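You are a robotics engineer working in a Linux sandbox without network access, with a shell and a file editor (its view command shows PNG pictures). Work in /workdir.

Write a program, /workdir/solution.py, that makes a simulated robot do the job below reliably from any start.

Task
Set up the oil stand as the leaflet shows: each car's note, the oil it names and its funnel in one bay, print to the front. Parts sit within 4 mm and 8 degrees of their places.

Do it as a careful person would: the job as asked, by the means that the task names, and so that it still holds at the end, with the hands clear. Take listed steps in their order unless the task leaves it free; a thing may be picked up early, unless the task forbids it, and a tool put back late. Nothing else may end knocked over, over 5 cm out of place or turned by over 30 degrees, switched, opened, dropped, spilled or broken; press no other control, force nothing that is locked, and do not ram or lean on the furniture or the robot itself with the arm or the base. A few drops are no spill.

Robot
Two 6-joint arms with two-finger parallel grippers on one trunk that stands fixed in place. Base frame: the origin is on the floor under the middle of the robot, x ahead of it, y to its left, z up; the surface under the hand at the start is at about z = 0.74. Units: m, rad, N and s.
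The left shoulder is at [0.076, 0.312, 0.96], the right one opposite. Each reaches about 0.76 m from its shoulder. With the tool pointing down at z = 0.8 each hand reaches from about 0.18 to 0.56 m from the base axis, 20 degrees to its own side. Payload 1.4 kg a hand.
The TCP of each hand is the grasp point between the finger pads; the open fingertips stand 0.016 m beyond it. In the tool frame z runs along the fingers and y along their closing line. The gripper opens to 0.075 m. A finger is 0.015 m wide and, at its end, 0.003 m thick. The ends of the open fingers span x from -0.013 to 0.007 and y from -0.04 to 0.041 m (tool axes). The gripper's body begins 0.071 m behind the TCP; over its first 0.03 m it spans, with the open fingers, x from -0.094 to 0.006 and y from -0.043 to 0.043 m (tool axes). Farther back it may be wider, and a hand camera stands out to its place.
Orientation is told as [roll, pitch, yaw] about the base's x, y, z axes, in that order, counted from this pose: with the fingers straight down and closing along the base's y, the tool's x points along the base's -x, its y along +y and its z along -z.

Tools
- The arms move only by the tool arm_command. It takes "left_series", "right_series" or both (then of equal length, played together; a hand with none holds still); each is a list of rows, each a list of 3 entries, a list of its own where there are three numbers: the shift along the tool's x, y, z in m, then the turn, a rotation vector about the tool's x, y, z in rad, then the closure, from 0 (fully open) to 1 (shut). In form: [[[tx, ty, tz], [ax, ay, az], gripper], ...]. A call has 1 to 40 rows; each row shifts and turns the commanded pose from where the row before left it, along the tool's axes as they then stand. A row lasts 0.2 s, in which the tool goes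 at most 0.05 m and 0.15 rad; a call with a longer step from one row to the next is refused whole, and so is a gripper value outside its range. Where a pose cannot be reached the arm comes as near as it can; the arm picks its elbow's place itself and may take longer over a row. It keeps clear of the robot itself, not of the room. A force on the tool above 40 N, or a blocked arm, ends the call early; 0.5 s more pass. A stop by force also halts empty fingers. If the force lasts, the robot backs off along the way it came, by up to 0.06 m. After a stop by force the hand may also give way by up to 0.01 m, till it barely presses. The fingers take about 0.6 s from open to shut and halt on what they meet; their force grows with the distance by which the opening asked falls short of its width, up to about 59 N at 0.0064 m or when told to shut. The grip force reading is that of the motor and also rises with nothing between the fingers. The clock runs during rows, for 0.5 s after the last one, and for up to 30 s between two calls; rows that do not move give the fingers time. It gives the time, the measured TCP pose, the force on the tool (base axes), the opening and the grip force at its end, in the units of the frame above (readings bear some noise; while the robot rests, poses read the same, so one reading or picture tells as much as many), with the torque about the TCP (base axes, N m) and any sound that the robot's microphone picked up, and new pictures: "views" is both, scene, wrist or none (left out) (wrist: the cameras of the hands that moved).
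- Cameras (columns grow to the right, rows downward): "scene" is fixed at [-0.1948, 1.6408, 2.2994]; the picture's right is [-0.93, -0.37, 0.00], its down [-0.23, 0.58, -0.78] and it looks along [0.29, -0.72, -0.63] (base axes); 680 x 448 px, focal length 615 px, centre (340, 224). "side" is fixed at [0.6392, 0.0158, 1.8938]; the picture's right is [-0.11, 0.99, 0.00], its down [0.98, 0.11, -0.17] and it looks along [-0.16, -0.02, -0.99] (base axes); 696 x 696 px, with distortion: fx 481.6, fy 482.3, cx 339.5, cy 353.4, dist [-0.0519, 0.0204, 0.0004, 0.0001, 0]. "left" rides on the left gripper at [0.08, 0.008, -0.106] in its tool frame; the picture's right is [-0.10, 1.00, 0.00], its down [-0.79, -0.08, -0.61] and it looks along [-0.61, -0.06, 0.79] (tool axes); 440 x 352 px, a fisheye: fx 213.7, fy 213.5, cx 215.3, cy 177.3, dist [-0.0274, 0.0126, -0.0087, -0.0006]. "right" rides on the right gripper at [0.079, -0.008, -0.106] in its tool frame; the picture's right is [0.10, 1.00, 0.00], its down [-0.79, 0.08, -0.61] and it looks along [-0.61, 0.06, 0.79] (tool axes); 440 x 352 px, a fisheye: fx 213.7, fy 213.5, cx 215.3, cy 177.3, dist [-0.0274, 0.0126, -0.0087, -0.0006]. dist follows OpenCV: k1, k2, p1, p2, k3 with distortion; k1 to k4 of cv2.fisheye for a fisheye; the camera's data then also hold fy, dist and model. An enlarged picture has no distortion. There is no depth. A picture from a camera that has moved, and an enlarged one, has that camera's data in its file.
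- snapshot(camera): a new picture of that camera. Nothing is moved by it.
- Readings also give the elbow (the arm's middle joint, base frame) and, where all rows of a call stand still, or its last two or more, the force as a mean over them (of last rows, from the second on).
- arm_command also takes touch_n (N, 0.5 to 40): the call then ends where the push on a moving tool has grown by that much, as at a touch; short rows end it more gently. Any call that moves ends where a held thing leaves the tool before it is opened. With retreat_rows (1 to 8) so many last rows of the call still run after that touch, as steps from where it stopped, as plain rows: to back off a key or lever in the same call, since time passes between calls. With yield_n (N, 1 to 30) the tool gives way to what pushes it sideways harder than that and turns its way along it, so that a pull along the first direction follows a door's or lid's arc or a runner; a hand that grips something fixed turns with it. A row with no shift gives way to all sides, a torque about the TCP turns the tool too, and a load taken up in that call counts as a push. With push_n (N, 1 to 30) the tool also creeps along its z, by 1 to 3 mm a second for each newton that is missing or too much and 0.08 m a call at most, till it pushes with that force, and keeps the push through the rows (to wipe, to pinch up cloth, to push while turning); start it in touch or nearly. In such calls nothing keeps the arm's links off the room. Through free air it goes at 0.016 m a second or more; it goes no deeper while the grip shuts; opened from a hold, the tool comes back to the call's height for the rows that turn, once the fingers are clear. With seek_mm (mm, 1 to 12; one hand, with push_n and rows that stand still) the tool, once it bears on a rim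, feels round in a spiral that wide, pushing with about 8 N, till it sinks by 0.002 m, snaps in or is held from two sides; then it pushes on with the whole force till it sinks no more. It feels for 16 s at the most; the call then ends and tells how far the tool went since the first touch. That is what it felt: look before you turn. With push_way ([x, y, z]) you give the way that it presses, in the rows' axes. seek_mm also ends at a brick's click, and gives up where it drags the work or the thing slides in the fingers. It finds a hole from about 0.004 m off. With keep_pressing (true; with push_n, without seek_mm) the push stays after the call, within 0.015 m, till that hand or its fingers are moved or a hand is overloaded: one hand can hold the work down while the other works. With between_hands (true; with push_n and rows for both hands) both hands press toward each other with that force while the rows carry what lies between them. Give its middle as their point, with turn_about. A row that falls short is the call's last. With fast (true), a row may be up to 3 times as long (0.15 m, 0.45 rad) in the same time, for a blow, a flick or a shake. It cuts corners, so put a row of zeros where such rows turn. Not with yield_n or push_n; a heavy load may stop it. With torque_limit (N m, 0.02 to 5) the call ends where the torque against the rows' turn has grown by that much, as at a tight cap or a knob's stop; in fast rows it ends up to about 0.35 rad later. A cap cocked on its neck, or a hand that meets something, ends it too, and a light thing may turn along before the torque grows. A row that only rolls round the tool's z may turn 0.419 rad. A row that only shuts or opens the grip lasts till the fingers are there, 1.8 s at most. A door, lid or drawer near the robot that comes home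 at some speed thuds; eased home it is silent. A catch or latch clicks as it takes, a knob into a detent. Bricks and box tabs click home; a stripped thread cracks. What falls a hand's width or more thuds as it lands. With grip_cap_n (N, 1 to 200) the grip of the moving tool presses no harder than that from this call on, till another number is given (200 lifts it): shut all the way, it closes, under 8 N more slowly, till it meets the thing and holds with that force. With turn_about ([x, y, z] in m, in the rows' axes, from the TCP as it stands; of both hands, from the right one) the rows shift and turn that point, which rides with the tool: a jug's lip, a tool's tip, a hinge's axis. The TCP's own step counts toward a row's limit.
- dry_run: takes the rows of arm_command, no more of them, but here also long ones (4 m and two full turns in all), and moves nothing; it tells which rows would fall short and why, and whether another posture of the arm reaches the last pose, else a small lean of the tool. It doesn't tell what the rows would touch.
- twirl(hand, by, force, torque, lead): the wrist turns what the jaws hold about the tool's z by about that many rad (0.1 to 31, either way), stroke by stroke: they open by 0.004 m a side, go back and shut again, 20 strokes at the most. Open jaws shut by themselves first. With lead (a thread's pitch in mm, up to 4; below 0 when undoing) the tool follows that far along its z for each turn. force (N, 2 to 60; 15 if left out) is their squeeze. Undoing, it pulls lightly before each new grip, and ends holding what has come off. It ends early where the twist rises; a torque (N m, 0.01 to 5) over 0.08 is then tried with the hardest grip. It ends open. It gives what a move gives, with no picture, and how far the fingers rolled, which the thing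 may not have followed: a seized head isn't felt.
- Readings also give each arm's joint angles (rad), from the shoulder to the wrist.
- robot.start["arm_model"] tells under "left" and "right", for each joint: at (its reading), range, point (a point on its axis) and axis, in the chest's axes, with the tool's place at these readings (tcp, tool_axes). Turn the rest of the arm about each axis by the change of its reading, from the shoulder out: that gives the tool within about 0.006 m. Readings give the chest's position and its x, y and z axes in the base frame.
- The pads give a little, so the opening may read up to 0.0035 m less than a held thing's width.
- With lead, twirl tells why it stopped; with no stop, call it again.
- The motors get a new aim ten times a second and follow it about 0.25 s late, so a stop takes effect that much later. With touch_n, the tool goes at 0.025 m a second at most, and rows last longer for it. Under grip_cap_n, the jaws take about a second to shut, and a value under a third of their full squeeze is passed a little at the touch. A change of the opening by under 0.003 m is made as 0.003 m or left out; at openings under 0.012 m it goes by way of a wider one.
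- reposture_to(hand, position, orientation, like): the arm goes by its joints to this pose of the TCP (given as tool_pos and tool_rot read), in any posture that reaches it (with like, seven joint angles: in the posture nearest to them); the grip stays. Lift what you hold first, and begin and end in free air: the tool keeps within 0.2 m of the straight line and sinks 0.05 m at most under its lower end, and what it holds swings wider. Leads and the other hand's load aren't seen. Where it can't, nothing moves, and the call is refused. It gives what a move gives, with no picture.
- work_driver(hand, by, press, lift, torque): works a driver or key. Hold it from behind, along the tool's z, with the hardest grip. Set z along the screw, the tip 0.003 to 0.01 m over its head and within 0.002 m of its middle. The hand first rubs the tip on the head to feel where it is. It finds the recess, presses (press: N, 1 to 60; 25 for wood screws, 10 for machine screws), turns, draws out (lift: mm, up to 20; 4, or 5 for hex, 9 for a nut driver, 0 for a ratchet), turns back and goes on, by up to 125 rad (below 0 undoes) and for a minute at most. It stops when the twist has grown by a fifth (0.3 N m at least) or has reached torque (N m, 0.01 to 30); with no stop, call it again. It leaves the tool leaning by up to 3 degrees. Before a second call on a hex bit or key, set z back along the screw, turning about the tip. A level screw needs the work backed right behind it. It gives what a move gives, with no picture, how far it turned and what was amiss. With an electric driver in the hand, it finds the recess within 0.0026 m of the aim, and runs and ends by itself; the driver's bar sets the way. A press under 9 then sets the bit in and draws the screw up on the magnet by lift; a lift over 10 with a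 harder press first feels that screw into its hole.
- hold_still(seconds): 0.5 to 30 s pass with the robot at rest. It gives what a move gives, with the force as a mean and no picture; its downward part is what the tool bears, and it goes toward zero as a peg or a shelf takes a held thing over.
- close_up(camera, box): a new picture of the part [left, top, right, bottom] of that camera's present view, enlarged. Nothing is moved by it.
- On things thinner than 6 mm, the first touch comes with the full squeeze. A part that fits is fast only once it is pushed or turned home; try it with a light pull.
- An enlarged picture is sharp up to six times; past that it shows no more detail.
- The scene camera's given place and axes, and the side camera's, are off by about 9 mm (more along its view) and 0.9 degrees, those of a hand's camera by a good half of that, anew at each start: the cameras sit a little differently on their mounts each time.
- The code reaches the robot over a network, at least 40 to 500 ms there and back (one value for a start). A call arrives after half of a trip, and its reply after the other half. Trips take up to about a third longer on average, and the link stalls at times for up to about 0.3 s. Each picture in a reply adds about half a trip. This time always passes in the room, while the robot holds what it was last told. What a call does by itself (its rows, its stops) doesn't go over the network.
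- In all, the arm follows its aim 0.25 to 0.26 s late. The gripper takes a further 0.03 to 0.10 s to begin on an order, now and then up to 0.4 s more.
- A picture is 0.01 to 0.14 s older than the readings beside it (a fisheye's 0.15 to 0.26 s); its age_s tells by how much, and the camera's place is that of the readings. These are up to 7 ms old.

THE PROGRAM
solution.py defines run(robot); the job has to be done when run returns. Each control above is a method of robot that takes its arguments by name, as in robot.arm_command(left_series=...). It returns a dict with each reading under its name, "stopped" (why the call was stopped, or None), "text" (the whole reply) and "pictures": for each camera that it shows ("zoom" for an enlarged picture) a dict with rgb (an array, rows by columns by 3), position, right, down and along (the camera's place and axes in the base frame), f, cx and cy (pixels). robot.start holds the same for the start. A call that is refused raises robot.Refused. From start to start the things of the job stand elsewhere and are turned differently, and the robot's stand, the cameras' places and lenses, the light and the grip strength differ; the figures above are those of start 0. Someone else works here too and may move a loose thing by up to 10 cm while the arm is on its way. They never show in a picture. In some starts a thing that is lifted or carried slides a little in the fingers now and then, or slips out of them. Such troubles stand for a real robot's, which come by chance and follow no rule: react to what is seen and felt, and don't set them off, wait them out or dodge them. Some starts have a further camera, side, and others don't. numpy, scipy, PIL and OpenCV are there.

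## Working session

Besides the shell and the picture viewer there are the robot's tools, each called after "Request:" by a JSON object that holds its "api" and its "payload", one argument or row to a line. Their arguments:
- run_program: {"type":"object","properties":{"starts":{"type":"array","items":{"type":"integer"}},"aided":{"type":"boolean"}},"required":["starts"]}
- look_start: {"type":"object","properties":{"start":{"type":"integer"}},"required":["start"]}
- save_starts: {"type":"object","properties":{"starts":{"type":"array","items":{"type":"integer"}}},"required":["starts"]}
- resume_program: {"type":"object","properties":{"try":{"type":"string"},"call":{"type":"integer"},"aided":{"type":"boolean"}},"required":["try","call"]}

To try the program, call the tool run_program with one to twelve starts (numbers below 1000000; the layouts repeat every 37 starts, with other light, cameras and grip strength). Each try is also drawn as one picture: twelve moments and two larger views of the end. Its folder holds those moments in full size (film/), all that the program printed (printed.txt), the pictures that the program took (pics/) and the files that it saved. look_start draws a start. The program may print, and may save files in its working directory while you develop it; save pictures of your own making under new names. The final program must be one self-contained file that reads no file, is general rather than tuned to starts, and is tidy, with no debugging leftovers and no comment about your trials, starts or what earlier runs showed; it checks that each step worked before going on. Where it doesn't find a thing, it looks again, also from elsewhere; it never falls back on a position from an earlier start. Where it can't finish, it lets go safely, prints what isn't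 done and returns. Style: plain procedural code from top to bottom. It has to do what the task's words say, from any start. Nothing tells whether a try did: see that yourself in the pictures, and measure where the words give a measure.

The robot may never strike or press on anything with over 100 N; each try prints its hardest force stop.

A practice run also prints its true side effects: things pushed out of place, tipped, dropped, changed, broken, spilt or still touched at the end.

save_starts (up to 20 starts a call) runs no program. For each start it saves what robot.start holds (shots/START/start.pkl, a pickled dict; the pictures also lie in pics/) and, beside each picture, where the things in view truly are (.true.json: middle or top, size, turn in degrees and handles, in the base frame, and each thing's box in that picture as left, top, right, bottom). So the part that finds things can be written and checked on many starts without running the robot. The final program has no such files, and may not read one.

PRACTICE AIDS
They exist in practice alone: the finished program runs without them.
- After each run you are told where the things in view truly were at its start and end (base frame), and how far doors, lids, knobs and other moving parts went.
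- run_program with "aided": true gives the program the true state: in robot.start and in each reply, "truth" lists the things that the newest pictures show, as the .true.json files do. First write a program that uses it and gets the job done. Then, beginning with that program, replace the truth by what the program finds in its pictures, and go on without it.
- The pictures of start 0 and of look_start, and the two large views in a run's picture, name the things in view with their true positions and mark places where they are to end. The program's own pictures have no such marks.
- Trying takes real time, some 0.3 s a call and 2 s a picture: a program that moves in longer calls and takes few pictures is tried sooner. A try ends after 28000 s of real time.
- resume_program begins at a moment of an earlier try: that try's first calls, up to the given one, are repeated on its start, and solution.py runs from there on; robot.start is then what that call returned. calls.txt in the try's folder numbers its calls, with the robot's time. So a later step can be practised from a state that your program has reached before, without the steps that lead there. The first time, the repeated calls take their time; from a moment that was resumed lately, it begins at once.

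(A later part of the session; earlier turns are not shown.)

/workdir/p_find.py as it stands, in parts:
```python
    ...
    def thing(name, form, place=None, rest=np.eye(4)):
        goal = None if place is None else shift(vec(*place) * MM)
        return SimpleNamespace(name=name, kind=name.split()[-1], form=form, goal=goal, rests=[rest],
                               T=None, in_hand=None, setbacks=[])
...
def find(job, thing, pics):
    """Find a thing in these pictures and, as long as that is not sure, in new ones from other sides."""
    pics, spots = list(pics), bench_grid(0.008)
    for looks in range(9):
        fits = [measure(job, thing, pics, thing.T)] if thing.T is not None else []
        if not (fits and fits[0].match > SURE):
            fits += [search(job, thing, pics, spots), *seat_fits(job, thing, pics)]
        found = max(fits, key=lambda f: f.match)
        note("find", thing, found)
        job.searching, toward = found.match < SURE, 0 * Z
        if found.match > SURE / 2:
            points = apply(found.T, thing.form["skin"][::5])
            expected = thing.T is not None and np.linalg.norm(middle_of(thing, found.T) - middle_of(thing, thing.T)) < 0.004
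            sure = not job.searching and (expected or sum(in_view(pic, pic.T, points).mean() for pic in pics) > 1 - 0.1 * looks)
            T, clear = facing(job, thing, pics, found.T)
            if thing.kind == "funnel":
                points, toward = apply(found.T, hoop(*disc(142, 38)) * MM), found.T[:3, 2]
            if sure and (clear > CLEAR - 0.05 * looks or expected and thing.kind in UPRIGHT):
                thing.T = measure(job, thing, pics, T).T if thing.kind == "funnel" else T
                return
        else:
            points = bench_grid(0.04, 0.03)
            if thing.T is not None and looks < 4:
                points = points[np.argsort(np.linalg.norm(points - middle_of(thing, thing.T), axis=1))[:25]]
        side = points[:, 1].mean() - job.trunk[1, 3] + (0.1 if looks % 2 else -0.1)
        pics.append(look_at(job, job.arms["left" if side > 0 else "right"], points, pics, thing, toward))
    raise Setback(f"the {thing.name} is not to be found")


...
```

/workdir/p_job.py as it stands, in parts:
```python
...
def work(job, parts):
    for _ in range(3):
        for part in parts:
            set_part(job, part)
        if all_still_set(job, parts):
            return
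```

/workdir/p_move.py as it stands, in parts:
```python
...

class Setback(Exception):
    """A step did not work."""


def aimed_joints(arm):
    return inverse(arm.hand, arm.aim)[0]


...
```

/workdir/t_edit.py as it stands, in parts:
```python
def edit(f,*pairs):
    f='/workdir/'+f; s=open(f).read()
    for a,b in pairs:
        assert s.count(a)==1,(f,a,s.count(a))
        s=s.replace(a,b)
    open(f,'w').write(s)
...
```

```bash
cd /workdir && cat p_grasp.py
```

```text
# ---------------------------------------------------------------- choosing grasps


def grasps(points, yaws, leans, pad):
    """Tool poses, closing level, that put a point of the pads on one of the given points; and a cost for each."""
    points = vec(*points) * MM
    index, yaw, lean = dots(range(len(points)), np.radians(yaws), np.radians(leans)).T
    at = points[index.astype(int)]
    poses = shift(at) @ turn(Z, yaw) @ turn(Y, -lean) @ pose(DOWN) @ shift(-vec(*pad) * MM)
    return poses, 0.4 * lean ** 2 + 400 * at[:, 1] ** 2


def side_grasps(walls, offsets, tip_height, leans):
    """Grasps that close along a thing's x, with the lowest corner of the fingertips at a height."""
    poses, costs = grasps([(x, y, tip_height) for x in walls for y in offsets], (-90, 90), leans, (1.2, 0, 16))
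    return shift(0.0062 * np.abs(poses[:, 2, :1]) * Z) @ poses, costs


def hooks():
    """Poses of the shut fingers in the rail's middle hole, and a cost for each."""
    tilt, yaw = np.radians(dots(range(0, 41, 10), range(0, 360, 15)).T)
    return shift(0.004 * Z) @ turn(Y, tilt) @ turn(Z, yaw) @ pose(DOWN) @ shift(-FINGER_TIP * Z), 2 * tilt ** 2


def leanings(hinge, *degrees):
    """Ways to let a thing go leaning toward the robot, about an edge at x = hinge; and a cost for each."""
    return shift(hinge * MM * X) @ turn(Y, -np.radians(degrees)) @ shift(-hinge * MM * X), 0.25 * np.arange(len(degrees)) ** 2


def handling(options, width, wide, release, force, entry=0, settings=None, corner=(0, 0, 0), tilt=(0, 0, 0), inward=(0, 0, 0)):
    """A way to hold a thing: its width in the fingers, their opening on the way to it and on letting go, their
    force, how deep it sits in its place, and the poses in which it may be let go there (none: it is not lifted)."""
    return SimpleNamespace(grasps=options[0], costs=options[1], width=width * MM, wide=wide * MM, release=release * MM,
                           force=force, entry=entry * MM, settings=settings, tipping=vec(corner, tilt, inward) * vec(MM, np.pi / 180, MM)[:, None])


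ROLLS = np.radians(np.arange(-150, 181, 30))
RIM_GRASPS = grasps([(0, 0, 140.5)], [*range(45, 136, 5), *range(225, 316, 5)], range(-75, 91, 5), (-2, 0, 4))
CARRYING = {
    "tray": handling(side_grasps((-23.5, 23.5), range(-40, 41, 10), 9, range(-30, 46, 5)), 2.5, 16, 6, 40, 6,
                     leanings(-24.5, 0, 3, 6), (-24.5, 102.5, 0), (-2.5, -6, 0), (4.5, -5.5, -2.5)),
    "rail": handling(side_grasps((0,), range(-60, 61, 10), 2.5, range(-30, 51, 5)), 40, 54, 50, 50, 17, leanings(-7, 0, 4, 8, 12)),
    "funnel": handling(RIM_GRASPS, 56, 73, 66, 15, 88, (turn(Z, ROLLS), 0.6 * np.abs(ROLLS))),
    "bottle": handling(grasps([(0, 0, 137)], range(0, 360, 10), range(-16, 81, 8), (-0.5, 0, 7)), 30, 52, 42, 45, 18, leanings(0, 0)),
    "note": handling(side_grasps((0,), (0, -10, 10), 36, range(-30, 51, 5)), 2, 18, 8, 30, 10.5,
                     leanings(0, 6.5), (0, 34, 0), (-9, 0, 0), (0, -4, 3)),
}
TWISTING, DRAGGING = handling(RIM_GRASPS, 56, 73, 66, 10), handling(hooks(), 0, 0, 0, 10)
STAND_OFF, LIFT, EXTRA_MOVE = 0.045, 0.022, 3.0


def sunk(thing, hold, T):
    """How deep a thing at T sits in the stand or, if it is a note, in the rack."""
    return hold.entry * (thing.kind == "note" or in_stand(thing, T))


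def clear_height(thing, hold, T):
    """How far a thing is lifted from T."""
    return LIFT + sunk(thing, hold, T) if hold.settings else 0.0


def reach_costs(arm, hold, T, height):
    """Postures at each grasp, backed off from it and lifted, and their cost by the joints' ranges."""
    tools = T[..., None, :, :] @ hold.grasps
    q, slack = joints_for(arm, np.array([tools, tools @ shift(-STAND_OFF * Z), shift(height * Z) @ tools]))
    slack = slack.min(0)
    return q, np.where(slack > 0.035, 2.5 * np.exp(-np.maximum(slack, 0) / 0.12), np.inf)


def grasp_costs(job, thing, hold, T, taking=True):
    """The cost of every grasp for taking or leaving a thing at T, for one hand after the other.

    It is infinite where there is no room, and high where the thing does not show on the way to it."""
    height, bodies, result = clear_height(thing, hold, T), scenery(job, thing), []
    loose, tight = hand_balls(hold.wide if taking else hold.release), hand_balls(hold.width)
    skin = apply(T, thing.form["skin"][::len(thing.form["skin"]) // 13])
    tips = loose[:, 2] > -0.025
    lifted = gaps(bodies, skin_balls(thing, shift(height * Z) @ T)).min() if height else FAR
    for arm in job.arms.values():
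        q, costs = reach_costs(arm, hold, T, height)
        ok, least = np.flatnonzero(np.isfinite(costs)), np.full(len(costs), lifted)
        for way, own, give, others in ((1, loose[~tips], 0, [(T, thing.form["solids"])]), (2, tight[~tips], 0, []), (1, loose[tips], 0.002, [])):
            for t in (0, 1, 0.5):
                gap = room(arm, q[0, ok] * (1 - t) + q[way, ok] * t, bodies + others, own).min(1)
                least[ok] = np.minimum(least[ok], 4 * (gap + give) if give else gap)
                ok = ok[least[ok] > 0]
        if taking and len(ok):
            eyes = (tool_at(arm, q[1, ok]) @ arm.mount)[:, :3, 3]
            costs[ok] += 5 * hidden_from(eyes, skin, bodies_of(job, thing)).mean(1) ** 3
        result.append(costs + np.where(least > 0, 2.5 * np.exp(-np.maximum(least, 0) / 0.005), np.inf))
    return np.concatenate(result)


def own_costs(job, thing, hold):
    """The cost of every grasp in itself, for one hand after the other. Grasps like those that went wrong cost more."""
    costs = {hand: hold.costs.copy() for hand in job.arms}
    for move in thing.setbacks:
        far, angle = apart(move.grasp, hold.grasps)
        costs[move.arm.hand] += np.exp(-(far / 0.02) ** 2 - (angle / 0.3) ** 2)
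    return np.concatenate(list(costs.values()))


def new_move(job, thing, hold, k, target, cost):
    arm = list(job.arms.values())[k // len(hold.grasps)]
    return SimpleNamespace(thing=thing, hold=hold, arm=arm, grasp=hold.grasps[k % len(hold.grasps)],
                           origin=thing.T, target=target, cost=cost)


def setting_costs(job, thing, hold):
    """For every grasp, the cost of setting a thing into its place, and the pose in which it is let go."""
    poses = thing.goal @ hold.settings[0]
    costs = np.array([grasp_costs(job, thing, hold, T, False) for T in poses]) + hold.settings[1][:, None]
    return costs.min(0), poses[costs.argmin(0)]


def are_free(job, thing, poses, margin):
    """Which of these poses on the bench have room for the thing."""
    skin = skin_balls(thing, poses)[:, ::3]
    return on_bench(skin, 0.75 * margin).all(1) & (gaps(scenery(job, thing)[1:], skin).min(1) > margin)


def free_stops(job, thing, rest=np.eye(4)):
    """Poses in which a thing can be set down on the bench for a while, resting on it as in the pose `rest`."""
    spots = bench_grid(0.045)
    spots = spots[(spots[:, 0] < 0.12) & (spots[:, 1] > -0.3)]
    poses = (shift(spots)[:, None] @ turn(Z, np.arange(0, 2 * np.pi, np.pi / 6))).reshape(-1, 4, 4)
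    poses = poses @ shift(-middle_of(thing, rest) * (1, 1, 0)) @ rest
    return poses[are_free(job, thing, poses, 0.02)]


def resting_place(job, arm, hold, origin):
    """Where the held thing can be put down as it now sits in the fingers: where it came from, or else near by."""
    thing, hand = arm.held, list(job.arms).index(arm.hand)
    if thing.kind == "note":
        return origin
    as_held = SimpleNamespace(**{**vars(hold), "grasps": inv(thing.in_hand)[None]})
    poses = np.concatenate([[origin], free_stops(job, thing, origin if thing.kind == "funnel" else np.eye(4))])
    costs = reach_costs(arm, as_held, poses, LIFT)[1][:, 0] + 5 * apart(poses, origin)[0]
    return next((T for T in poses[np.argsort(costs)[:40]] if grasp_costs(job, thing, as_held, T, False)[hand] < 2), origin)


def plan_carry(job, thing, later=None):
    """The next move of a thing on its way to its place. Its cost is infinite where there is no way.

    If no grasp serves for the whole way, it goes by way of one or two stops. With `later`, the job as it
    will stand at the thing's turn, it is only brought to a stop from which it can go on then."""
    hold = CARRYING[thing.kind]
    here, own = grasp_costs(job, thing, hold, thing.T), own_costs(job, thing, hold)
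    there, settings = setting_costs(later or job, thing, hold)
    direct = here + own + there + (np.inf if later else 0)
    stops = free_stops(job, thing) if direct.min() > EXTRA_MOVE + 1 and thing.kind in UPRIGHT else []
    if len(stops) and np.isfinite(here.min() + there.min()):
        via = np.hstack([reach_costs(arm, hold, stops, LIFT)[1] for arm in job.arms.values()])
        via += 1.5 * np.linalg.norm(stops[:, :2, 3] - (-0.17, 0), axis=1)[:, None]
        checked = set()
        for _ in range(60):
            last = EXTRA_MOVE + (via + own + there).min(1)
            onward = via + last[:, None]
            earlier = EXTRA_MOVE + (via + own + onward.min(0)).min(1)
            total = here + own + via + np.minimum(last, earlier)[:, None]
            first, k = np.unravel_index(total.argmin(), total.shape)
            if total.min() >= direct.min():
                break
            second = first if last[first] <= earlier[first] else onward[:, (via[first] + own + onward.min(0)).argmin()].argmin()
            if checked >= {first, second}:
                return new_move(job, thing, hold, k, stops[first], total.min())
            for stop in {first, second} - checked:
                for scene in filter(None, (job, later)):
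                    via[stop] = np.maximum(via[stop], grasp_costs(scene, thing, hold, stops[stop]))
                checked.add(stop)
    k = direct.argmin()
    return new_move(job, thing, hold, k, settings[k], direct[k])


def plan_slide(job, thing, hold, path, rest):
    """The move that slides a thing along a path of poses as far as pays, given the cost of the rest from each."""
    costs = np.maximum.accumulate([grasp_costs(job, thing, hold, T) for T in path])
    costs = (costs + own_costs(job, thing, hold) + np.array(rest)[:, None])[1:]
    i, k = np.unravel_index(costs.argmin(), costs.shape)
    return new_move(job, thing, hold, k, path[i + 1], costs[i, k])


def plan_twist(job, funnel):
    """The move that turns a funnel in its hole, as far toward its proper turn as one grasp allows."""
    angle = rotvec(inv(funnel.goal) @ funnel.T)[2]
    angles = np.linspace(angle, 0, 2 + int(abs(angle) / 0.25))
    path = np.concatenate([[funnel.T], funnel.goal @ turn(Z, angles[1:])])
    return plan_slide(job, funnel, TWISTING, path, 3 * np.sqrt(np.abs(angles)))


def plan_drag(job, rail):
    """The move that draws the rail over the bench, away from the robot, to where it can be gripped."""
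    hold, moves = CARRYING["rail"], []
    onward = own_costs(job, rail, hold) + setting_costs(job, rail, hold)[0]
    for way in (X, unit(X + Y), unit(X - Y)):
        path = shift(np.arange(0, 0.1, 0.012)[:, None] * way) @ rail.T
        free = np.minimum.accumulate(np.r_[True, are_free(job, rail, path[1:], 0.004)])
        rest = [(grasp_costs(job, rail, hold, T) + onward).min() if ok else np.inf for T, ok in zip(path, free)]
        moves.append(plan_slide(job, rail, DRAGGING, path, rest))
    return min(moves, key=lambda move: move.cost)


def foresee(job, count):
    """The job as it will stand when so many parts are set."""
    things = [SimpleNamespace(**{**vars(t), "T": t.goal}) if i < count else t for i, t in enumerate(job.things.values())]
    return SimpleNamespace(**{**vars(job), "things": {t.name: t for t in things}})


def plan_clearing(job, part):
    """The move that takes a bottle aside which would be in this part's way or hard to get at after it, or None."""
    def taking(scene, thing):
        return grasp_costs(scene, thing, CARRYING[thing.kind], thing.T)

    def effort(left_out):
        scene = SimpleNamespace(**{**vars(job), "things": {n: t for n, t in job.things.items() if n not in left_out}})
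        here, there = taking(scene, part), setting_costs(scene, part, CARRYING[part.kind])[0]
        return min((here + there).min(), here.min() + there.min() + EXTRA_MOVE * (1 if part.kind in UPRIGHT else 3), 20)

    names = list(job.things)
    now = names.index(part.name)
    bottles = [t for t in list(job.things.values())[now + 1:] if t.kind == "bottle" and t.goal is not None]
    aside = []
    for bottle in bottles:
        before, after, last = (taking(foresee(job, count), bottle).min() for count in (now, now + 1, names.index(bottle.name)))
        if last > 1.2 and after > before + 0.3:
            aside.append(bottle)
    if bottles and effort([]) > effort([t.name for t in bottles]) + 0.9:
        aside += sorted(bottles, key=lambda bottle: -effort([t.name for t in bottles if t is not bottle]))[:1]
    moves = (plan_carry(job, bottle, foresee(job, names.index(bottle.name))) for bottle in aside)
    return next((move for move in moves if np.isfinite(move.cost)), None)


def hangs(thing):
    """Whether a thing is a funnel that hangs in its own hole, however it is turned."""
    return thing.kind == "funnel" and np.linalg.norm(apply(inv(thing.goal) @ thing.T, 0.087 * Z[None]) - 0.087 * Z) < 0.007


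def next_move(job, part):
    if hangs(part):
        return plan_twist(job, part)
    move = plan_clearing(job, part) or plan_carry(job, part)
    if move.thing.kind == "rail" and move.cost > EXTRA_MOVE and not in_stand(part, part.T):
        drag = plan_drag(job, part)
        return drag if drag.cost + 0.5 < move.cost else move
    return move
```

```bash
cd /workdir && cat p_job.py d_base.py d_a.py d_r.py t_dev.py
```

```text
# ---------------------------------------------------------------- picking and placing


def grip(job, arm, width, **options):
    arm.closure = float(np.clip(1 - width / OPENING, 0, 1))
    send(job, arm, [arm.aim], **options)


def holds(arm, hold):
    return arm.closure == 1 and (hold.width == 0 or max(hold.width - 0.006, 0.0003) < arm.width < hold.width + 0.004)


def take_hold(job, move):
    """Go to a thing, see that it is still there, and shut the fingers on it."""
    thing, arm, hold = move.thing, move.arm, move.hold
    park(job, other_arm(job, arm))
    grip(job, arm, hold.wide)
    travel(job, arm, joints_for(arm, thing.T @ move.grasp @ shift(-STAND_OFF * Z))[0])
    pics = [look(job, arm)]
    found = measure(job, thing, pics, thing.T)
    T, clear = facing(job, thing, pics, found.T)
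    if thing.kind not in ("tray", "rail") and clear > CLEAR and apart(T, found.T)[1] > 0.1:
        found = measure(job, thing, pics, T)
    note("pre-grasp", thing, found)
    far, angle = apart(found.T @ move.grasp, thing.T @ move.grasp)
    if found.match > SURE / 2 and far < 0.008 and angle < 0.2:
        thing.T = move.origin = found.T
    elif not thing.setbacks or len(seen_edges(pics[0], thing.form, thing.T, scenery(job, thing))[0]) > 15:
        raise Setback(f"the {thing.name} is not where it was")
    tool = thing.T @ move.grasp
    near = tool @ shift(-0.02 * Z)
    settle(job, arm, near, tool[:3, 2], near[None, :3, 3], 0.0015)
    glide(job, arm, tool)
    grip(job, arm, 0, grip_cap_n=hold.force)
    note("gripped", thing, None, arm, tool)
    if not holds(arm, hold):
        raise Setback(f"the fingers missed the {thing.name}")
    arm.held, thing.in_hand = thing, shift((inv(tool_at(arm, arm.q)) @ tool)[:3, 3] * (1, 0, 1)) @ inv(move.grasp)


def watch(job, arm):
    """A picture of the held thing from the other hand, if that can get a view of it."""
    thing, other = arm.held, other_arm(job, arm)
    try:
        if is_parked(other):
            look_at(job, other, apply(thing.T, thing.form["skin"][::3]), [], thing, -1.5 * X * (thing.kind == "note"))
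        else:
            look(job, other)
    except Setback:
        return []
    return [blot(other.pic, [apply(arm.pic.tool, points) for points in hand_hulls(arm.width)], 5)]


def check_hold(arm, hold):
    if not holds(arm, hold):
        raise Setback(f"the {arm.held.name} has slipped from the fingers")


def look_in_hand(job, arm, hold):
    """See how the held thing sits in the fingers.

    The other hand looks too where the thing has slid, and at a note, of which the holding hand sees only the edge."""
    thing, pics = arm.held, [look(job, arm)]
    check_hold(arm, hold)
    found = first_good(fits_in_hand(job, thing, pics, arm.pic.tool))
    note("in hand", thing, found, arm)
    slid = np.linalg.norm(apply(found.T - thing.T, thing.form["skin"]), axis=1).max() > 0.007
    if slid or found.match < SURE / 1.5 or thing.kind == "note" or not is_parked(other_arm(job, arm)):
        pics += watch(job, arm)
        found = first_good(fits_in_hand(job, thing, pics, arm.pic.tool))
        note("watched", thing, found, arm)
    if found.match > SURE / 1.5 and (thing.kind != "note" or len(pics) == 2):
        thing.T, thing.in_hand = found.T, inv(arm.pic.tool) @ found.T


def lower(job, arm, tool, rim):
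    """Let the held thing down past a rim, which is so high over its goal, and tell whether it went.

    On the rim it is rubbed about; a funnel, which would swing in the fingers, is lifted and tried beside."""
    depth = min(0.3 * rim, 0.006)
    over, on, under = (shift((rim + k * depth) * Z) @ tool for k in (1, -1, -2.3))
    zigzag = vec((0.7, 0, 0), (-1, 0, 0), (1, 0.7, 0), (-1, 0.7, 0), (1, -0.7, 0), (-1, -0.7, 0), (0, 0, 0))
    tries = [(0.15, [on, *(shift(k * depth * zigzag) @ on), under]) for k in (1.1, 1.6)]
    if arm.held.kind == "funnel":
        tries = [(0.2, [over, *(shift(0.009 * way) @ [over, under])]) for way in (X, Y, -X, -Y)]
    for pace, stops in [(0.2, [under]), *tries]:
        glide(job, arm, *stops, pace=pace, touching=True)
        note("down %d" % len(stops), arm.held, None, arm, tool)
        if (tool_at(arm, arm.q) - tool)[2, 3] < rim - depth:
            return True
    return False


def hold_over(job, arm, hold, T):
    """Bring the held thing to rest at a pose, by what the camera sees."""
    thing, skin = arm.held, arm.held.form["skin"]
    for _ in range(2):
        look_in_hand(job, arm, hold)
        settle(job, arm, T @ inv(thing.in_hand), -Z, apply(T, skin[skin[:, 2] < 0.001]), 0.001)
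        note("hover", thing, None, arm, T @ inv(thing.in_hand))


def place(job, arm, hold, target):
    """Set the held thing down, and see that it is down.

    Into a tight place it goes with one corner first, which is then drawn to the walls."""
    thing, rim, side = arm.held, sunk(arm.held, hold, target), SIDE[arm.hand]
    corner, tilt, inward = hold.tipping * (rim > 0) * vec((1, side, 1), (side, 1, 1), (1, side, 1))
    tipped = target @ shift(corner) @ spin(tilt) @ shift(-corner)
    entry, pressed = shift(inward * (1, 1, 0)) @ tipped, shift(inward * (-1.2, -1.2, 1))
    way = [shift(inward) @ tipped, pressed @ tipped, pressed @ target] if inward.any() else []
    above = shift(clear_height(thing, hold, target) * Z) @ target
    park(job, other_arm(job, arm))
    travel(job, arm, nearest_joints(arm, above @ inv(thing.in_hand)))
    for _ in range(3):
        hold_over(job, arm, hold, shift((rim + 0.008) * Z) @ entry)
        hand = inv(thing.in_hand)
        if rim < 0.008 or lower(job, arm, entry @ hand, rim):
            glide(job, arm, *([*way, shift(-0.002 * Z) @ target] @ hand), pace=0.22, touching=True)
            note("bottom", thing, None, arm, target @ hand)
            look_in_hand(job, arm, hold)
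            miss = middle_of(thing, thing.T) - middle_of(thing, target)
            if miss[2] < max(0.45 * rim, 0.005) and np.hypot(*miss[:2]) < (0.012 if thing.kind == "funnel" or not rim else 0.006):
                return
        glide(job, arm, shift(clear_height(thing, hold, target) * Z) @ tool_at(arm, arm.q))
    raise Setback(f"the {thing.name} does not go into its place")


def let_go(job, arm, hold, target):
    """Leave the weight to the support, open the fingers and draw them back."""
    tool = tool_at(arm, arm.q)
    if arm.held:
        arm.held.T, arm.held = tool @ arm.held.in_hand if in_stand(arm.held, target) else target, None
    glide(job, arm, tool, touching=True)
    grip(job, arm, max(hold.release, arm.width + hold.release - hold.width) if arm.closure == 1 else arm.width)
    glide(job, arm, tool @ shift(-STAND_OFF * Z))


def carry_out(job, move):
    thing, arm, hold = move.thing, move.arm, move.hold
    take_hold(job, move)
    if hold is DRAGGING:
        glide(job, arm, move.target @ move.grasp, touching=True)
    elif hold is TWISTING:
        glide(job, arm, shift(0.005 * Z) @ move.target @ inv(thing.in_hand))
        look_in_hand(job, arm, hold)
        for height in (0.005, -0.002):
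            glide(job, arm, shift(height * Z) @ move.target @ inv(thing.in_hand), touching=height < 0)
        note("bottom", thing, None, arm, move.target @ inv(thing.in_hand))
    else:
        glide(job, arm, shift(clear_height(thing, hold, thing.T) * Z) @ thing.T @ inv(thing.in_hand))
        check_hold(arm, hold)
        place(job, arm, hold, move.target)
    let_go(job, arm, hold, move.target)
    find(job, thing, [look(job, a) for a in job.arms.values() if not is_parked(a)])


def recover(job, move):
    """After a setback: put back what is still held, get the hand free, and find the thing again."""
    thing, arm, hold, target = move.thing, move.arm, move.hold, move.origin
    send(job, arm, [arm.aim])
    if arm.held and holds(arm, hold) and hold.settings:
        try:
            glide(job, arm, shift(LIFT * Z) @ tool_at(arm, arm.q))
            target = resting_place(job, arm, hold, move.origin)
            place(job, arm, hold, target)
        except Setback as setback:
            print(setback)
    if arm.held and not holds(arm, hold):
        arm.held = None
    if arm.closure == 1:
        let_go(job, arm, hold, target)
    find(job, thing, [look(job, arm)])


def is_set(part):
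    """Whether a part is down in its seat, which then leaves it no more play than is allowed, and faces the right way."""
    if part.T is None:
        return False
    move = middle_of(part, part.T) - middle_of(part, part.goal)
    angles = np.degrees(rotvec(part.T @ inv(part.goal)))
    height, yaw = {"tray": (0.0018, 6), "funnel": (0.005, 3.5)}.get(part.kind, (0.004, 15))
    return np.linalg.norm(move[:2]) < 0.006 and move[2] < height and abs(angles[2]) < yaw and np.hypot(*angles[:2]) < 11


def set_part(job, part):
    """Make one move after the other until a part is seen in its place."""
    failed = None
    for _ in range(14):
        move = failed
        try:
            if failed:
                recover(job, failed)
                failed = None
            if is_set(part):
                part.T = part.goal if part.kind in UPRIGHT else part.T
                return
            move = next_move(job, part)
            show(move)
            if not np.isfinite(move.cost):
                break
            carry_out(job, move)
        except Setback as setback:
            print("SETBACK", setback)
            failed = move
            move.thing.setbacks.append(move)
    raise Setback(f"the {part.name} could not be set")


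def all_still_set(job, parts):
    """Look over the stand with both hands, and find in these pictures the parts that a touch could have moved."""
    loose = [part for part in parts if part.kind not in ("tray", "rail")]
    points, pics = np.vstack([apply(part.T, part.form["marks"][::6, :3]) for part in loose]), []
    for arm in job.arms.values():
        pics.append(look_at(job, arm, points, pics, toward=unit(2 * Z - X)))
    for part in loose:
        find(job, part, pics)
    return all(is_set(part) for part in parts)


def new_job(robot):
    return SimpleNamespace(robot=robot, arms={hand: new_arm(robot.start, hand) for hand in SIDE}, things=new_things(),
                           searching=True, trunk=shift(-AHEAD))


def work(job, parts):
    for _ in range(3):
        for part in parts:
            set_part(job, part)
        if all_still_set(job, parts):
            return

import pickle,time,sys,traceback,copy
np.set_printoptions(precision=1,suppress=True,linewidth=190)
DBG=SimpleNamespace(calls=0,truth={},S=None,job=None,log=[],clock=0,reply=None,busy=None)
def mmdeg(T):
    d=unstep(T); return np.concatenate([d[...,:3]*1e3,np.degrees(d[...,3:])],-1)
class Spy:
    def __init__(s,r): s.r=r; s.start=r.start; s.Refused=r.Refused; s.take(r.start)
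    def take(s,rep):
        for t in rep.get('truth',None) or []:
            o=DBG.truth.get(t['name'])
            if o and DBG.S is not None and 'centre' in t and t['name'] not in (DBG.busy,'measuring glass'):
                d=np.linalg.norm(vec(*t['centre'])-o['centre']); a=abs((t.get('yaw',0)-o.get('yaw',0)+180)%360-180)
                if d>0.004 or a>3: print('MOVED',DBG.calls,t['name'],(vec(*o['centre'])-DBG.S)*1e3,o.get('yaw'),'at',o['at'],'->',(vec(*t['centre'])-DBG.S)*1e3,t.get('yaw'),t.get('tilt'))
            DBG.truth[t['name']]=dict(t,at=DBG.calls)
        if DBG.S is None and 'orange oil note' in DBG.truth:
            n=DBG.truth['orange oil note']['centre']; DBG.S=vec(n[0]+0.0255,n[1]-0.215,0.74)
        DBG.clock=rep.get('clock',DBG.clock); DBG.reply=rep
    def __getattr__(s,k):
        def f(**kw):
            rep=getattr(s.r,k)(**kw); DBG.calls+=1; s.take(rep)
            if rep.get('stopped'): print('   STOP call',DBG.calls,rep['stopped'])
            return rep
        return f
def true_name(thing):
    w=thing.name.split()
    return {'note':w[0]+' oil note','bottle':'small %s oil bottle'%w[0],'funnel':'small '+thing.name}.get(thing.kind,thing.name)
def true_of(thing):
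    t=DBG.truth.get(true_name(thing))
    if t is None or DBG.S is None: return ''
    return 'true %s yaw %.0f tilt %s%s'%((vec(*t['centre'])-DBG.S)*1e3,t['yaw'],t.get('tilt',0),'' if t['at']>=DBG.calls-1 else ' OLD')
def centre_of(thing,T):
    p=thing.form['skin']; return apply(T,((p.min(0)+p.max(0))/2)[None])[0]*1e3
def note(tag,thing,found=None,arm=None,tool=None):
    out='%3d %5.0f %-9s %-13s'%(DBG.calls,DBG.clock,tag,thing.name)
    if found is not None:
        out+=' m %.2f/%.2f/%d at %s r %s'%(found.match,found.met,found.count,centre_of(thing,found.T),mmdeg(found.T)[3:])
        if arm is not None: out+=' d %s stand %.2f'%(mmdeg(inv(arm.pic.tool)@found.T@inv(thing.in_hand)),arm.pic.met)
        out+=' '+true_of(thing)
    if tool is not None:
        T=tool_at(arm,arm.q); out+=' miss %s %s w %.1f F %s g %.0f'%((T-tool)[:3,3]*1e3,mmdeg(T@inv(tool))[3:],arm.width*1e3,vec(*DBG.reply[arm.hand+'_contact_force']),DBG.reply[arm.hand+'_grasp_force'])
    print(out)
    if tag=='gripped': DBG.busy=true_name(thing)
    if tag=='find': DBG.busy=None
    if found is not None:
        pic=max((a.pic for a in DBG.job.arms.values()),key=lambda p:p.n)
        DBG.log.append((tag,thing.name,found.T,thing.T,pic,{k:t.T for k,t in DBG.job.things.items()},true_of(thing)))
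_look=look
def look(job,arm):
    p=_look(job,arm); p.n=DBG.calls; return p
def save(job,name):
    pickle.dump({k:v for k,v in vars(job).items() if k!='robot'}|dict(calls=DBG.calls,S=DBG.S),open(name,'wb'))
def show(m):
    G=m.grasp; t=m.thing
    k='twist' if m.hold is TWISTING else 'drag' if m.hold is DRAGGING else 'stop' if not in_stand(t,m.target) else 'set'
    print('PLAN call %d %s %s cost %.1f'%(DBG.calls,t.name,k,m.cost),m.arm.hand,'yaw %.0f lean %.0f y %.0f'%(np.degrees(np.arctan2(-G[0,1],G[1,1])),np.degrees(np.arcsin(-G[2,0])),apply(G,vec(0,0,.016)[None])[0,1]*1e3),'to',mmdeg(m.target))
    DBG.states[DBG.calls]=pickle.dumps(slim(DBG.job))
DBG.states={}
def slim(job):
    d={k:v for k,v in vars(job).items() if k not in('robot','pics','move')}
    d['things']={k:SimpleNamespace(**{**vars(t),'form':None,'setbacks':[]}) for k,t in job.things.items()}
    return d|dict(calls=DBG.calls,S=DBG.S)
def restore(job,path,call):
    d=pickle.loads(pickle.load(open(path,'rb'))[call]); DBG.S=d.pop('S'); DBG.calls=d.pop('calls')
    for k,t in d['things'].items(): t.form=job.things[k].form
    vars(job).update(d)
_send=send
DBG.moves=[]
def send(job,arm,poses,**o):
    q0=aimed_joints(arm)
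    try: return _send(job,arm,poses,**o)
    finally: DBG.moves.append((DBG.calls,arm.hand,inverse(arm.hand,np.array(poses))[0],q0,arm.q,arm.held and arm.held.name,arm.sag))
def finish(job):
    pickle.dump(DBG.log,open('log.pkl','wb')); pickle.dump(DBG.moves,open('moves.pkl','wb')); pickle.dump(DBG.states,open('states.pkl','wb')); pickle.dump(getattr(job,'pics',None),open('survey_pics.pkl','wb'))

_glide=glide
def glide(job,arm,*stops,**o):
    _glide(job,arm,*stops,**o)
    if DBG.verbose: print('      glide',DBG.calls,(tool_at(arm,arm.q)-stops[-1])[:3,3]*1e3,np.degrees(arm.sag).round(2).tolist())
DBG.verbose=False
def run(robot):
    job=DBG.job=new_job(Spy(robot))
    try:
        find_all(job)
        work(job,[t for t in job.things.values() if t.goal is not None])
        for a in job.arms.values(): park(job,a)
    except Exception: traceback.print_exc(file=sys.stdout)
    finish(job)
    print('CPU %.0f CLOCK %.0f'%(time.process_time(),DBG.clock)); print('='*1400)
def run(robot):
    job=DBG.job=SimpleNamespace(robot=Spy(robot),things=new_things())
    restore(job,'/workdir/runs/%s/states.pkl'%RESUME[0],RESUME[1])
    try:
        work(job,[t for t in job.things.values() if t.goal is not None])
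        for a in job.arms.values(): park(job,a)
    except Exception: traceback.print_exc(file=sys.stdout)
    finish(job)
    print('CPU %.0f CLOCK %.0f'%(time.process_time(),DBG.clock)); print('='*1400)
import pickle,glob,json,time,sys
from PIL import Image
np.set_printoptions(precision=2,suppress=True,linewidth=170)
def draw(pic,items=(),scale=2,others=(),mask=False,pts=(),gamma=1):
    im=cv2.resize(pic.rgb,None,fx=scale,fy=scale,interpolation=cv2.INTER_CUBIC)
    if gamma!=1: im=((im/255.)**gamma*255).astype('u1')
    if mask:
        m=cv2.resize(pic.free,im.shape[1::-1],interpolation=cv2.INTER_NEAREST); im[m==0,2]=np.maximum(im[m==0,2],110)
    def dots(uv,col,r=13):
        for u in uv: cv2.circle(im,tuple(np.round(((u+.5)*scale-.5)*16).astype(int).tolist()),r,col,-1,cv2.LINE_AA,4)
    for form,T,col in items: dots(seen_edges(pic,form,T,others)[1],col)
    for P,col in pts: dots(project(pic,P),col,20)
    return im
def label(im,t):
    cv2.putText(im,t,(3,14),0,0.45,(0,0,0),3);cv2.putText(im,t,(3,14),0,0.45,(255,255,0),1); return im
def sheet(ims,cols=2,out='v/a.png'):
    h=max(i.shape[0] for i in ims);w=max(i.shape[1] for i in ims); cols=min(cols,len(ims))
    o=np.zeros((h*((len(ims)+cols-1)//cols),w*cols,3),'u1')
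    for k,i in enumerate(ims): o[h*(k//cols):,w*(k%cols):][:i.shape[0],:i.shape[1]]=i
    Image.fromarray(o).save('/workdir/'+out)
def mmdeg(T):
    d=unstep(T); return np.concatenate([d[...,:3]*1e3,np.degrees(d[...,3:])],-1)
def true_things(tr,S=None):
    if S is None:
        n=tr['orange oil note']['centre']; S=vec(n[0]+0.0255,n[1]-0.215,0.74)
    out={}
    for name,t in tr.items():
        c=vec(*t['centre'])-S; w=name.split()
        if name=='drip tray': k='drip tray'
        elif name=='funnel rail': k='funnel rail'
        elif w[-1]=='note': k=w[0]+' note'
        elif name.endswith('oil bottle'): k=w[1]+' bottle'
        elif w[-1]=='funnel': k=w[1]+' funnel'
        else: continue
        if w[-1]=='funnel':
            sx=0.04*(1 if t['yaw']>90 else -1)*0; ax=unit(vec(0,-0.987,0.16)); T=shift([c[0],-0.163,0.0055])@turn(X,np.pi/2-0.16)@turn(Z,np.pi+(0.3 if t['yaw']>90 else -0.3))
        else: T=shift(c-t['size'][2]/2*Z)@turn(Z,np.radians(t['yaw']+90))
        out[k]=T
    out['note rack']=shift([-.0255,.215,0]); out['red bottle']=shift([.21,.262,0])
    return out,S
def box_pts(T,s,n=40):
    P=[]
    for ax in range(3):
        for a in (-1,1):
            for b in (-1,1):
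                q=np.zeros((n,3)); q[:,ax]=np.linspace(-1,1,n); q[:,(ax+1)%3]=a; q[:,(ax+2)%3]=b; P.append(s[:3]+q*s[3:6])
    return apply(T,np.vstack(P))
def surveys(): return [(d,pickle.load(open(d,'rb'))) for d in sorted(glob.glob('runs/01[12]_start*/survey.pkl'))]
def rect(p,T,us,vs,ax=(1,2),at=0):
    U,V=np.meshgrid(us,vs); P=np.full(U.shape+(3,),float(at)); P[...,ax[0]]=U; P[...,ax[1]]=V
    return cv2.remap(p.rgb,project(p,apply(T,P*MM)).astype('f4'),None,cv2.INTER_CUBIC)
def job_of(D):
    job=SimpleNamespace(arms=D['arms'],things=new_things(),surveyed=True); job.trunk=trunk_pose(job); return job
def ideal(s):
    import truthlib
    tt,S=true_things(truthlib.truth(s)); st=truthlib.start(s)
    job=SimpleNamespace(arms={h:new_arm(st,h) for h in SIDE},things=new_things(),surveyed=True,trunk=shift(-S))
    for a in job.arms.values(): a.model[:3]=AHEAD-S
    for k,T in tt.items(): job.things[k].T=T
    if len(tt)<13: print('missing',set(job.things)-set(tt))
    return job,S
def gdesc(thing,G):
    return 'yaw %.0f lean %.0f y %.0f'%(np.degrees(np.arctan2(-G[0,1],G[1,1])),np.degrees(np.arcsin(-G[2,0])),apply(G,vec(0,0,.016)[None])[0,1]*1e3)
def why(job,t,T,opening,sel=None):
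    K=HANDLING[t.kind]; names=['bench','rig','shelf','leaf','leaf0','leaf2','leaf20','stand','beam']+[o.name for o in job.things.values() if o.T is not None and o is not t]
    for arm in job.arms.values():
        tools=T@K.grasps; h=clear_height(t,T)
        q,sl=joints_for(arm,np.array([tools,tools@shift(-STAND_OFF*Z),shift(h*Z)@tools]))
        for k in range(len(tools)):
            if sel and not sel(K.grasps[k],k): continue
            if sl[:,k].min()<-.15: continue
            b=arm_balls(arm,q[:,k],hand_balls(opening)); g=np.array([gaps([B],b) for B in scenery(job,t)]); tip=np.r_[np.zeros(13,bool),hand_balls(opening)[:,2]>-.025]
            out=''
            for m in (tip,~tip):
                gg=np.where(m,g,1); i=np.unravel_index(gg.argmin(),gg.shape); out+=' | %.1f %s w%d %s'%(gg.min()*1e3,names[i[0]],i[1],i[2] if i[2]<13 else (hand_balls(opening)[i[2]-13]*1e3).round())
            print(arm.hand[0],gdesc(t,K.grasps[k]),'slack',sl[:,k],np.degrees(q[0,k]).round(),out)
def all_surveys():
    out=[]
    for d,D in surveys():
        job=job_of(D); job.pics=D['pics']
        for k,T in true_things(D['truth'])[0].items(): job.things[k].T=T
        out.append((d,job))
    for d in sorted(glob.glob('runs/*/surveyed.pkl')): out.append((d,SimpleNamespace(**pickle.load(open(d,'rb')))))
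    return out
def logs(p,c):
    r,g,b=np.moveaxis(np.log(c/p.bench+.05),-1,0); return np.stack([r-g,b-g,g],-1)
def scene(poses):
    job=SimpleNamespace(things=new_things(),trunk=shift(-AHEAD),searching=False)
    for k,T in poses.items(): job.things[k].T=T
    return job
def cen(t,T): p=apply(T,t.form['skin']); return ((p.min(0)+p.max(0))/2*1e3).round(1)
def load(d): return pickle.load(open(f'runs/{d}/log.pkl','rb'))
def state(d,call):
    D=pickle.loads(pickle.load(open(f'runs/{d}/states.pkl','rb'))[call]); job=SimpleNamespace(**D); f=new_things()
    for k,t in job.things.items(): t.form=f[k].form
    return job
def nearest(job,arm,q,own=None):
    own=own_balls(arm) if own is None else own
    names=['bench','rig','shelf','leaf','leaf0','leaf2','leaf20','stand','beam']+[o.name for o in job.things.values() if o.T is not None and not (arm.held and o.name==arm.held.name)]
    b=arm_balls(arm,q,own); g=np.array([gaps([B],b) for B in scenery(job,arm.held)]); i=np.unravel_index(g.argmin(),g.shape)
    return '%.1f %s %s room %.1f'%(g.min()*1e3,names[i[0]],i[1] if i[1]<13 else (own[i[1]-13]*1e3).round(),1e3*room(arm,q,scenery(job,arm.held),own).min())
```

```bash
cd /workdir && nproc && cat t_edit.py && grep -h "^CPU" runs/02[5-9]*/printed.txt; cat > t4e.py <<'E'
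from t_edit import *
edit('p_move.py',('''class Setback(Exception):
    """A step did not work."""
''','''class Setback(Exception):
    """A step did not work."""


class Lost(Exception):
    """A thing is nowhere to be seen."""
'''))
edit('p_find.py',('raise Setback(f"the {thing.name} is not to be found")','raise Lost(f"the {thing.name} is not to be found")'))
E
python t4e.py && ./mk sol d_base.py d_a.py && echo built
```

```text
2
def edit(f,*pairs):
    f='/workdir/'+f; s=open(f).read()
    for a,b in pairs:
        assert s.count(a)==1,(f,a,s.count(a))
        s=s.replace(a,b)
    open(f,'w').write(s)
def swap(f,a,b,new):
    f='/workdir/'+f; s=open(f).read(); i=s.index(a); j=s.index(b,i+1) if b else len(s)
    open(f,'w').write(s[:i]+new+s[j:])
CPU 145 CLOCK 1332
CPU 136 CLOCK 1068
CPU 237 CLOCK 1574
CPU 150 CLOCK 1326
CPU 17 CLOCK 1367
CPU 213 CLOCK 2295
built
```

Request:
{"api": "run_program", "payload": {
  "starts": [41,42,48],
  "aided": true
}}

```text
start 41: the program ran to its end; ended at 1214 s after 453 calls; force stops 0; side effects: none; picture: runs/030_start41/film.png
truly, at the start (base frame, m): drip tray middle [0.339, -0.018, 0.749], turned -82.0 degrees; funnel rail middle [0.236, 0.02, 0.746], turned 91.0 degrees; orange oil note middle [0.46, 0.215, 0.768], turned -90.0 degrees; small grey oil bottle middle [0.338, 0.228, 0.813], turned 37.0 degrees; small orange funnel middle [0.495, -0.232, 0.76], turned 33.0 degrees; blue oil note middle [0.418, 0.215, 0.768], turned -90.0 degrees; small blue oil bottle middle [0.59, 0.258, 0.813], turned -149.0 degrees; small blue funnel middle [0.58, -0.232, 0.76], turned 33.0 degrees; green oil note middle [0.502, 0.215, 0.768], turned -90.0 degrees; small green oil bottle middle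 [0.606, -0.031, 0.813], turned -152.0 degrees; small green funnel middle [0.4, -0.232, 0.76], turned 147.0 degrees; spray bottle middle [0.559, 0.57, 1.083], turned -70.0 degrees; spray bottle trigger middle [0.546, 0.604, 1.173], turned to -0.0 degrees (shut 0.0, open 20.0); measuring glass middle [0.27, -0.378, 0.782], turned -90.0 degrees; measuring glass middle [0.335, -0.378, 0.782], turned -90.0 degrees; orange flow cup middle [0.409, -0.378, 0.771], turned -90.0 degrees
truly, at the end (base frame, m): drip tray middle [0.536, 0.001, 0.759], turned -90.0 degrees; funnel rail middle [0.535, 0.0, 0.854], turned 90.0 degrees; orange oil note middle [0.423, 0.078, 0.774], turned -90.0 degrees; small grey oil bottle middle [0.476, 0.077, 0.823], turned -90.0 degrees; small orange funnel middle [0.535, 0.073, 0.845], turned -90.0 degrees; blue oil note middle [0.423, 0.0, 0.774], turned -90.0 degrees; small blue oil bottle middle [0.475, 0.001, 0.823], turned -91.0 degrees; small blue funnel middle [0.535, -0.005, 0.845], turned -88.0 degrees; green oil note middle [0.423, -0.079, 0.774], turned -90.0 degrees; small green oil bottle middle [0.475, -0.078, 0.823], turned -91.0 degrees; small green funnel middle [0.535, -0.083, 0.845], turned -88.0 degrees; measuring glass middle [0.27, -0.446, 0.782], turned -90.0 degrees; measuring glass middle [0.27, -0.378, 0.782], turned -90.0 degrees; measuring glass middle [0.335, -0.446, 0.782], turned -90.0 degrees; measuring glass middle [0.335, -0.378, 0.782], turned -90.0 degrees; dial thermometer middle [0.337, -0.659, 0.791], turned -90.0 degrees
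truly, parts that move: spray bottle trigger turns from 0 (shut) to 20 (open) degrees: -0 at the start, -0 to -0 on the way, -0 at the end
  83. ] yaw -91 tilt 0
439  1157 find      orange note   m 0.17/0.70/87 at [-64.6  76.8  42. ] r [-1.5 -6.   1.8] true [-62.5  78.   34. ] yaw -90 tilt 6
441  1164 find      orange note   m 0.32/0.65/138 at [-62.5  76.8  42.3] r [ -1.6 -10.9   1.5] true [-62.5  78.   34. ] yaw -90 tilt 6
444  1176 find      orange note   m 0.43/0.60/257 at [-64.   78.   36.5] r [ 2.1 -4.2  2.2] true [-62.5  78.   34. ] yaw -90 tilt 6
444  1176 find      blue note     m 0.65/0.83/140 at [-63.4   1.   47.7] r [-0.  -8.4  0.1] true [-62.5   0.   34. ] yaw -90 tilt 6
447  1188 find      blue note     m 0.67/0.76/158 at [-63.5   0.3  33.6] r [ 0.1 -0.3 -0.1] true [-62.5   0.   34. ] yaw -90 tilt 6
447  1188 find      green note    m 0.67/0.67/80 at [-62.5 -78.5  39.6] r [ 2.1 -7.1  0.9] true [-62.5 -79.   34. ] yaw -90 tilt 6
449  1194 find      green note    m 0.62/0.62/124 at [-61.9 -78.9  33.7] r [ 0.3 -5.6 -0.4] true [-62.5 -79.   34. ] yaw -90 tilt 6
452  1207 find      green note    m 0.61/0.61/216 at [-62.6 -79.   34.3] r [-0.1 -3.7 -0.3] true [-62.5 -79.   34. ] yaw -90 tilt 6
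CPU 166 CLOCK 1214
========================================================================================================================================================================================================================================================================================================================================================================================================================================================================================================================================================================================================================================================================================================================================================================================================================================================================================================================================================================================================================================================================================================================================================================================================================================================================================================================================================================================================================================================

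start 42: the program ran to its end; ended at 1467 s after 534 calls; force stops 0; side effects: none; picture: runs/030_start42/film.png
truly, at the start (base frame, m): drip tray middle [0.35, 0.113, 0.749], turned 93.0 degrees; funnel rail middle [0.261, -0.045, 0.746], turned 95.0 degrees; orange oil note middle [0.46, 0.265, 0.768], turned -90.0 degrees; small grey oil bottle middle [0.345, 0.268, 0.813], turned 44.0 degrees; small orange funnel middle [0.495, -0.182, 0.76], turned 33.0 degrees; blue oil note middle [0.418, 0.265, 0.768], turned -90.0 degrees; small blue oil bottle middle [0.601, 0.171, 0.813], turned -74.0 degrees; small blue funnel middle [0.58, -0.182, 0.76], turned 33.0 degrees; green oil note middle [0.502, 0.265, 0.768], turned -90.0 degrees; small green oil bottle middle [0.722, -0.289, 0.813], turned 111.0 degrees; small green funnel middle [0.4, -0.182, 0.76], turned 147.0 degrees; measuring glass middle [0.27, -0.396, 0.782], turned -90.0 degrees; measuring glass middle [0.335, -0.396, 0.782], turned -90.0 degrees; measuring glass middle [0.27, -0.328, 0.782], turned -90.0 degrees; dial thermometer middle [0.337, -0.609, 0.791], turned -90.0 degrees; yellow timer middle [0.333, -0.515, 0.766], turned -90.0 degrees
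truly, at the end (base frame, m): drip tray middle [0.536, 0.051, 0.759], turned 89.0 degrees; funnel rail middle [0.535, 0.05, 0.854], turned 90.0 degrees; orange oil note middle [0.423, 0.128, 0.774], turned -90.0 degrees; small grey oil bottle middle [0.476, 0.128, 0.823], turned -89.0 degrees; small orange funnel middle [0.535, 0.122, 0.845], turned -90.0 degrees; blue oil note middle [0.423, 0.051, 0.774], turned -90.0 degrees; small blue oil bottle middle [0.475, 0.049, 0.823], turned -90.0 degrees; small blue funnel middle [0.536, 0.045, 0.845], turned -91.0 degrees; green oil note middle [0.423, -0.027, 0.774], turned -90.0 degrees; small green oil bottle middle [0.476, -0.028, 0.823], turned -90.0 degrees; small green funnel middle [0.535, -0.033, 0.845], turned -90.0 degrees; measuring glass middle [0.27, -0.396, 0.782], turned -90.0 degrees; dial thermometer middle [0.337, -0.609, 0.791], turned -90.0 degrees; measuring glass middle [0.335, -0.396, 0.782], turned -90.0 degrees; measuring glass middle [0.27, -0.328, 0.782], turned -90.0 degrees; yellow timer middle [0.333, -0.515, 0.766], turned -90.0 degrees
truly, parts that move: spray bottle trigger turns from 0 (shut) to 20 (open) degrees: -0 at the start, -0 to -0 on the way, -0 at the end
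8.   34. ] yaw -90 tilt 6
519  1397 find      orange note   m 0.65/0.70/256 at [-62.4  77.9  34.7] r [-0.1 -5.5 -0.1] true [-62.5  78.   34. ] yaw -90 tilt 6
519  1397 find      blue note     m 0.31/0.51/70 at [-61.5   0.3  36.3] r [ 0.6 -7.1  0.6] true [-62.5   1.   34. ] yaw -90 tilt 6
522  1412 find      blue note     m 0.29/0.48/157 at [-61.    0.5  32.6] r [ 0.4 -6.5  0.6] true [-62.5   1.   34. ] yaw -90 tilt 6
525  1427 find      blue note     m 0.40/0.55/204 at [-60.6   0.3  32.3] r [ 0.9 -7.1  0.7] true [-62.5   1.   34. ] yaw -90 tilt 6
528  1440 find      blue note     m 0.40/0.54/286 at [-62.    0.9  33.6] r [ 1.2 -4.   0.6] true [-62.5   1.   34. ] yaw -90 tilt 6
528  1440 find      green note    m 0.94/0.94/72 at [-60.8 -76.8  23.4] r [ 1.  -1.8  0.2] true [-62.5 -77.   34. ] yaw -90 tilt 6
530  1446 find      green note    m 0.85/0.85/139 at [-61.9 -73.9  30.2] r [ 1.7 -0.7  0.9] true [-62.5 -77.   34. ] yaw -90 tilt 6
533  1461 find      green note    m 0.59/0.59/246 at [-63.4 -77.8  33.6] r [ 0.1 -1.8 -0. ] true [-62.5 -77.   34. ] yaw -90 tilt 6
CPU 196 CLOCK 1467
=====================================================================================================================================================================================================================================================================================================================================================================================================================================================================================================================================================================================================================================================================================================================================================================================================================================================================================================================================================================================================================================================================================================================================================================================================================================================================================================================================================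===================================================================================================

start 48: the program ran to its end; ended at 302 s after 79 calls; force stops 0; side effects: none; picture: runs/030_start48/film.png
truly, at the start (base frame, m): drip tray middle [0.404, 0.038, 0.749], turned -79.0 degrees; funnel rail middle [0.305, 0.024, 0.746], turned -85.0 degrees; orange oil note middle [0.51, 0.265, 0.768], turned -90.0 degrees; small grey oil bottle middle [0.625, 0.213, 0.813], turned -95.0 degrees; small orange funnel middle [0.545, -0.182, 0.76], turned 33.0 degrees; blue oil note middle [0.468, 0.265, 0.768], turned -90.0 degrees; small blue oil bottle middle [0.37, 0.242, 0.813], turned -11.0 degrees; small blue funnel middle [0.63, -0.182, 0.76], turned 33.0 degrees; green oil note middle [0.552, 0.265, 0.768], turned -90.0 degrees; small green oil bottle middle [0.81, -0.261, 0.813], turned 71.0 degrees; small green funnel middle [0.45, -0.182, 0.76], turned 147.0 degrees; measuring glass middle [0.32, -0.396, 0.782], turned -90.0 degrees; measuring glass middle [0.385, -0.396, 0.782], turned -90.0 degrees; measuring glass middle [0.32, -0.328, 0.782], turned -90.0 degrees; measuring glass middle [0.385, -0.328, 0.782], turned -90.0 degrees; yellow timer middle [0.383, -0.515, 0.766], turned -90.0 degrees
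truly, at the end (base frame, m): drip tray middle [0.437, 0.036, 0.755], turned -90.0 degrees; funnel rail middle [0.305, 0.024, 0.746], turned -85.0 degrees; orange oil note middle [0.51, 0.265, 0.768], turned -90.0 degrees; small grey oil bottle middle [0.625, 0.213, 0.813], turned -95.0 degrees; small orange funnel middle [0.545, -0.182, 0.76], turned 33.0 degrees; blue oil note middle [0.468, 0.265, 0.768], turned -90.0 degrees; small blue oil bottle middle [0.37, 0.242, 0.813], turned -11.0 degrees; small blue funnel middle [0.63, -0.182, 0.76], turned 33.0 degrees; green oil note middle [0.552, 0.265, 0.768], turned -90.0 degrees; small green oil bottle middle [0.81, -0.261, 0.813], turned 71.0 degrees; small green funnel middle [0.45, -0.182, 0.76], turned 147.0 degrees; measuring glass middle [0.32, -0.328, 0.782], turned -90.0 degrees; measuring glass middle [0.385, -0.328, 0.782], turned -90.0 degrees; orange flow cup middle [0.459, -0.328, 0.771], turned -90.0 degrees; measuring glass middle [0.32, -0.396, 0.782], turned -90.0 degrees; measuring glass middle [0.385, -0.396, 0.782], turned -90.0 degrees
 tilt 15
 70   264 find      drip tray     m 0.34/0.34/1384 at [-100.5  -14.3    9.1] r [-0.  0.  0.] true [-98.5 -14.   15. ] yaw -90 tilt 15
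 73   275 find      drip tray     m 0.33/0.33/1592 at [-100.4  -14.     9.1] r [-0.  0.  0.] true [-98.5 -14.   15. ] yaw -90 tilt 15
 76   289 find      drip tray     m 0.35/0.35/1800 at [-100.4  -14.5    9. ] r [  -0.    0. -180.] true [-98.5 -14.   15. ] yaw -90 tilt 15
Traceback (most recent call last):
  File "solution.py", line 1794, in run
    work(job,[t for t in job.things.values() if t.goal is not None])
    ~~~~^^^^^^^^^^^^^^^^^^^^^^^^^^^^^^^^^^^^^^^^^^^^^^^^^^^^^^^^^^^^
  File "solution.py", line 1707, in work
    set_part(job, part)
    ~~~~~~~~^^^^^^^^^^^
  File "solution.py", line 1671, in set_part
    recover(job, failed)
    ~~~~~~~^^^^^^^^^^^^^
  File "solution.py", line 1651, in recover
    find(job, thing, [look(job, arm)])
    ~~~~^^^^^^^^^^^^^^^^^^^^^^^^^^^^^^
  File "solution.py", line 1211, in find
    raise Lost(f"the {thing.name} is not to be found")
<run_path>.Lost: the drip tray is not to be found
CPU 68 CLOCK 302
========================================================================================================================================================================================================================================================================================================================================================================================================================================================================================================================================================================================================================================================================================================================================================================================================================================================================================================================================================================================================================================================================================================================================================================================================================================================================================================================================================================================================================================================
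```

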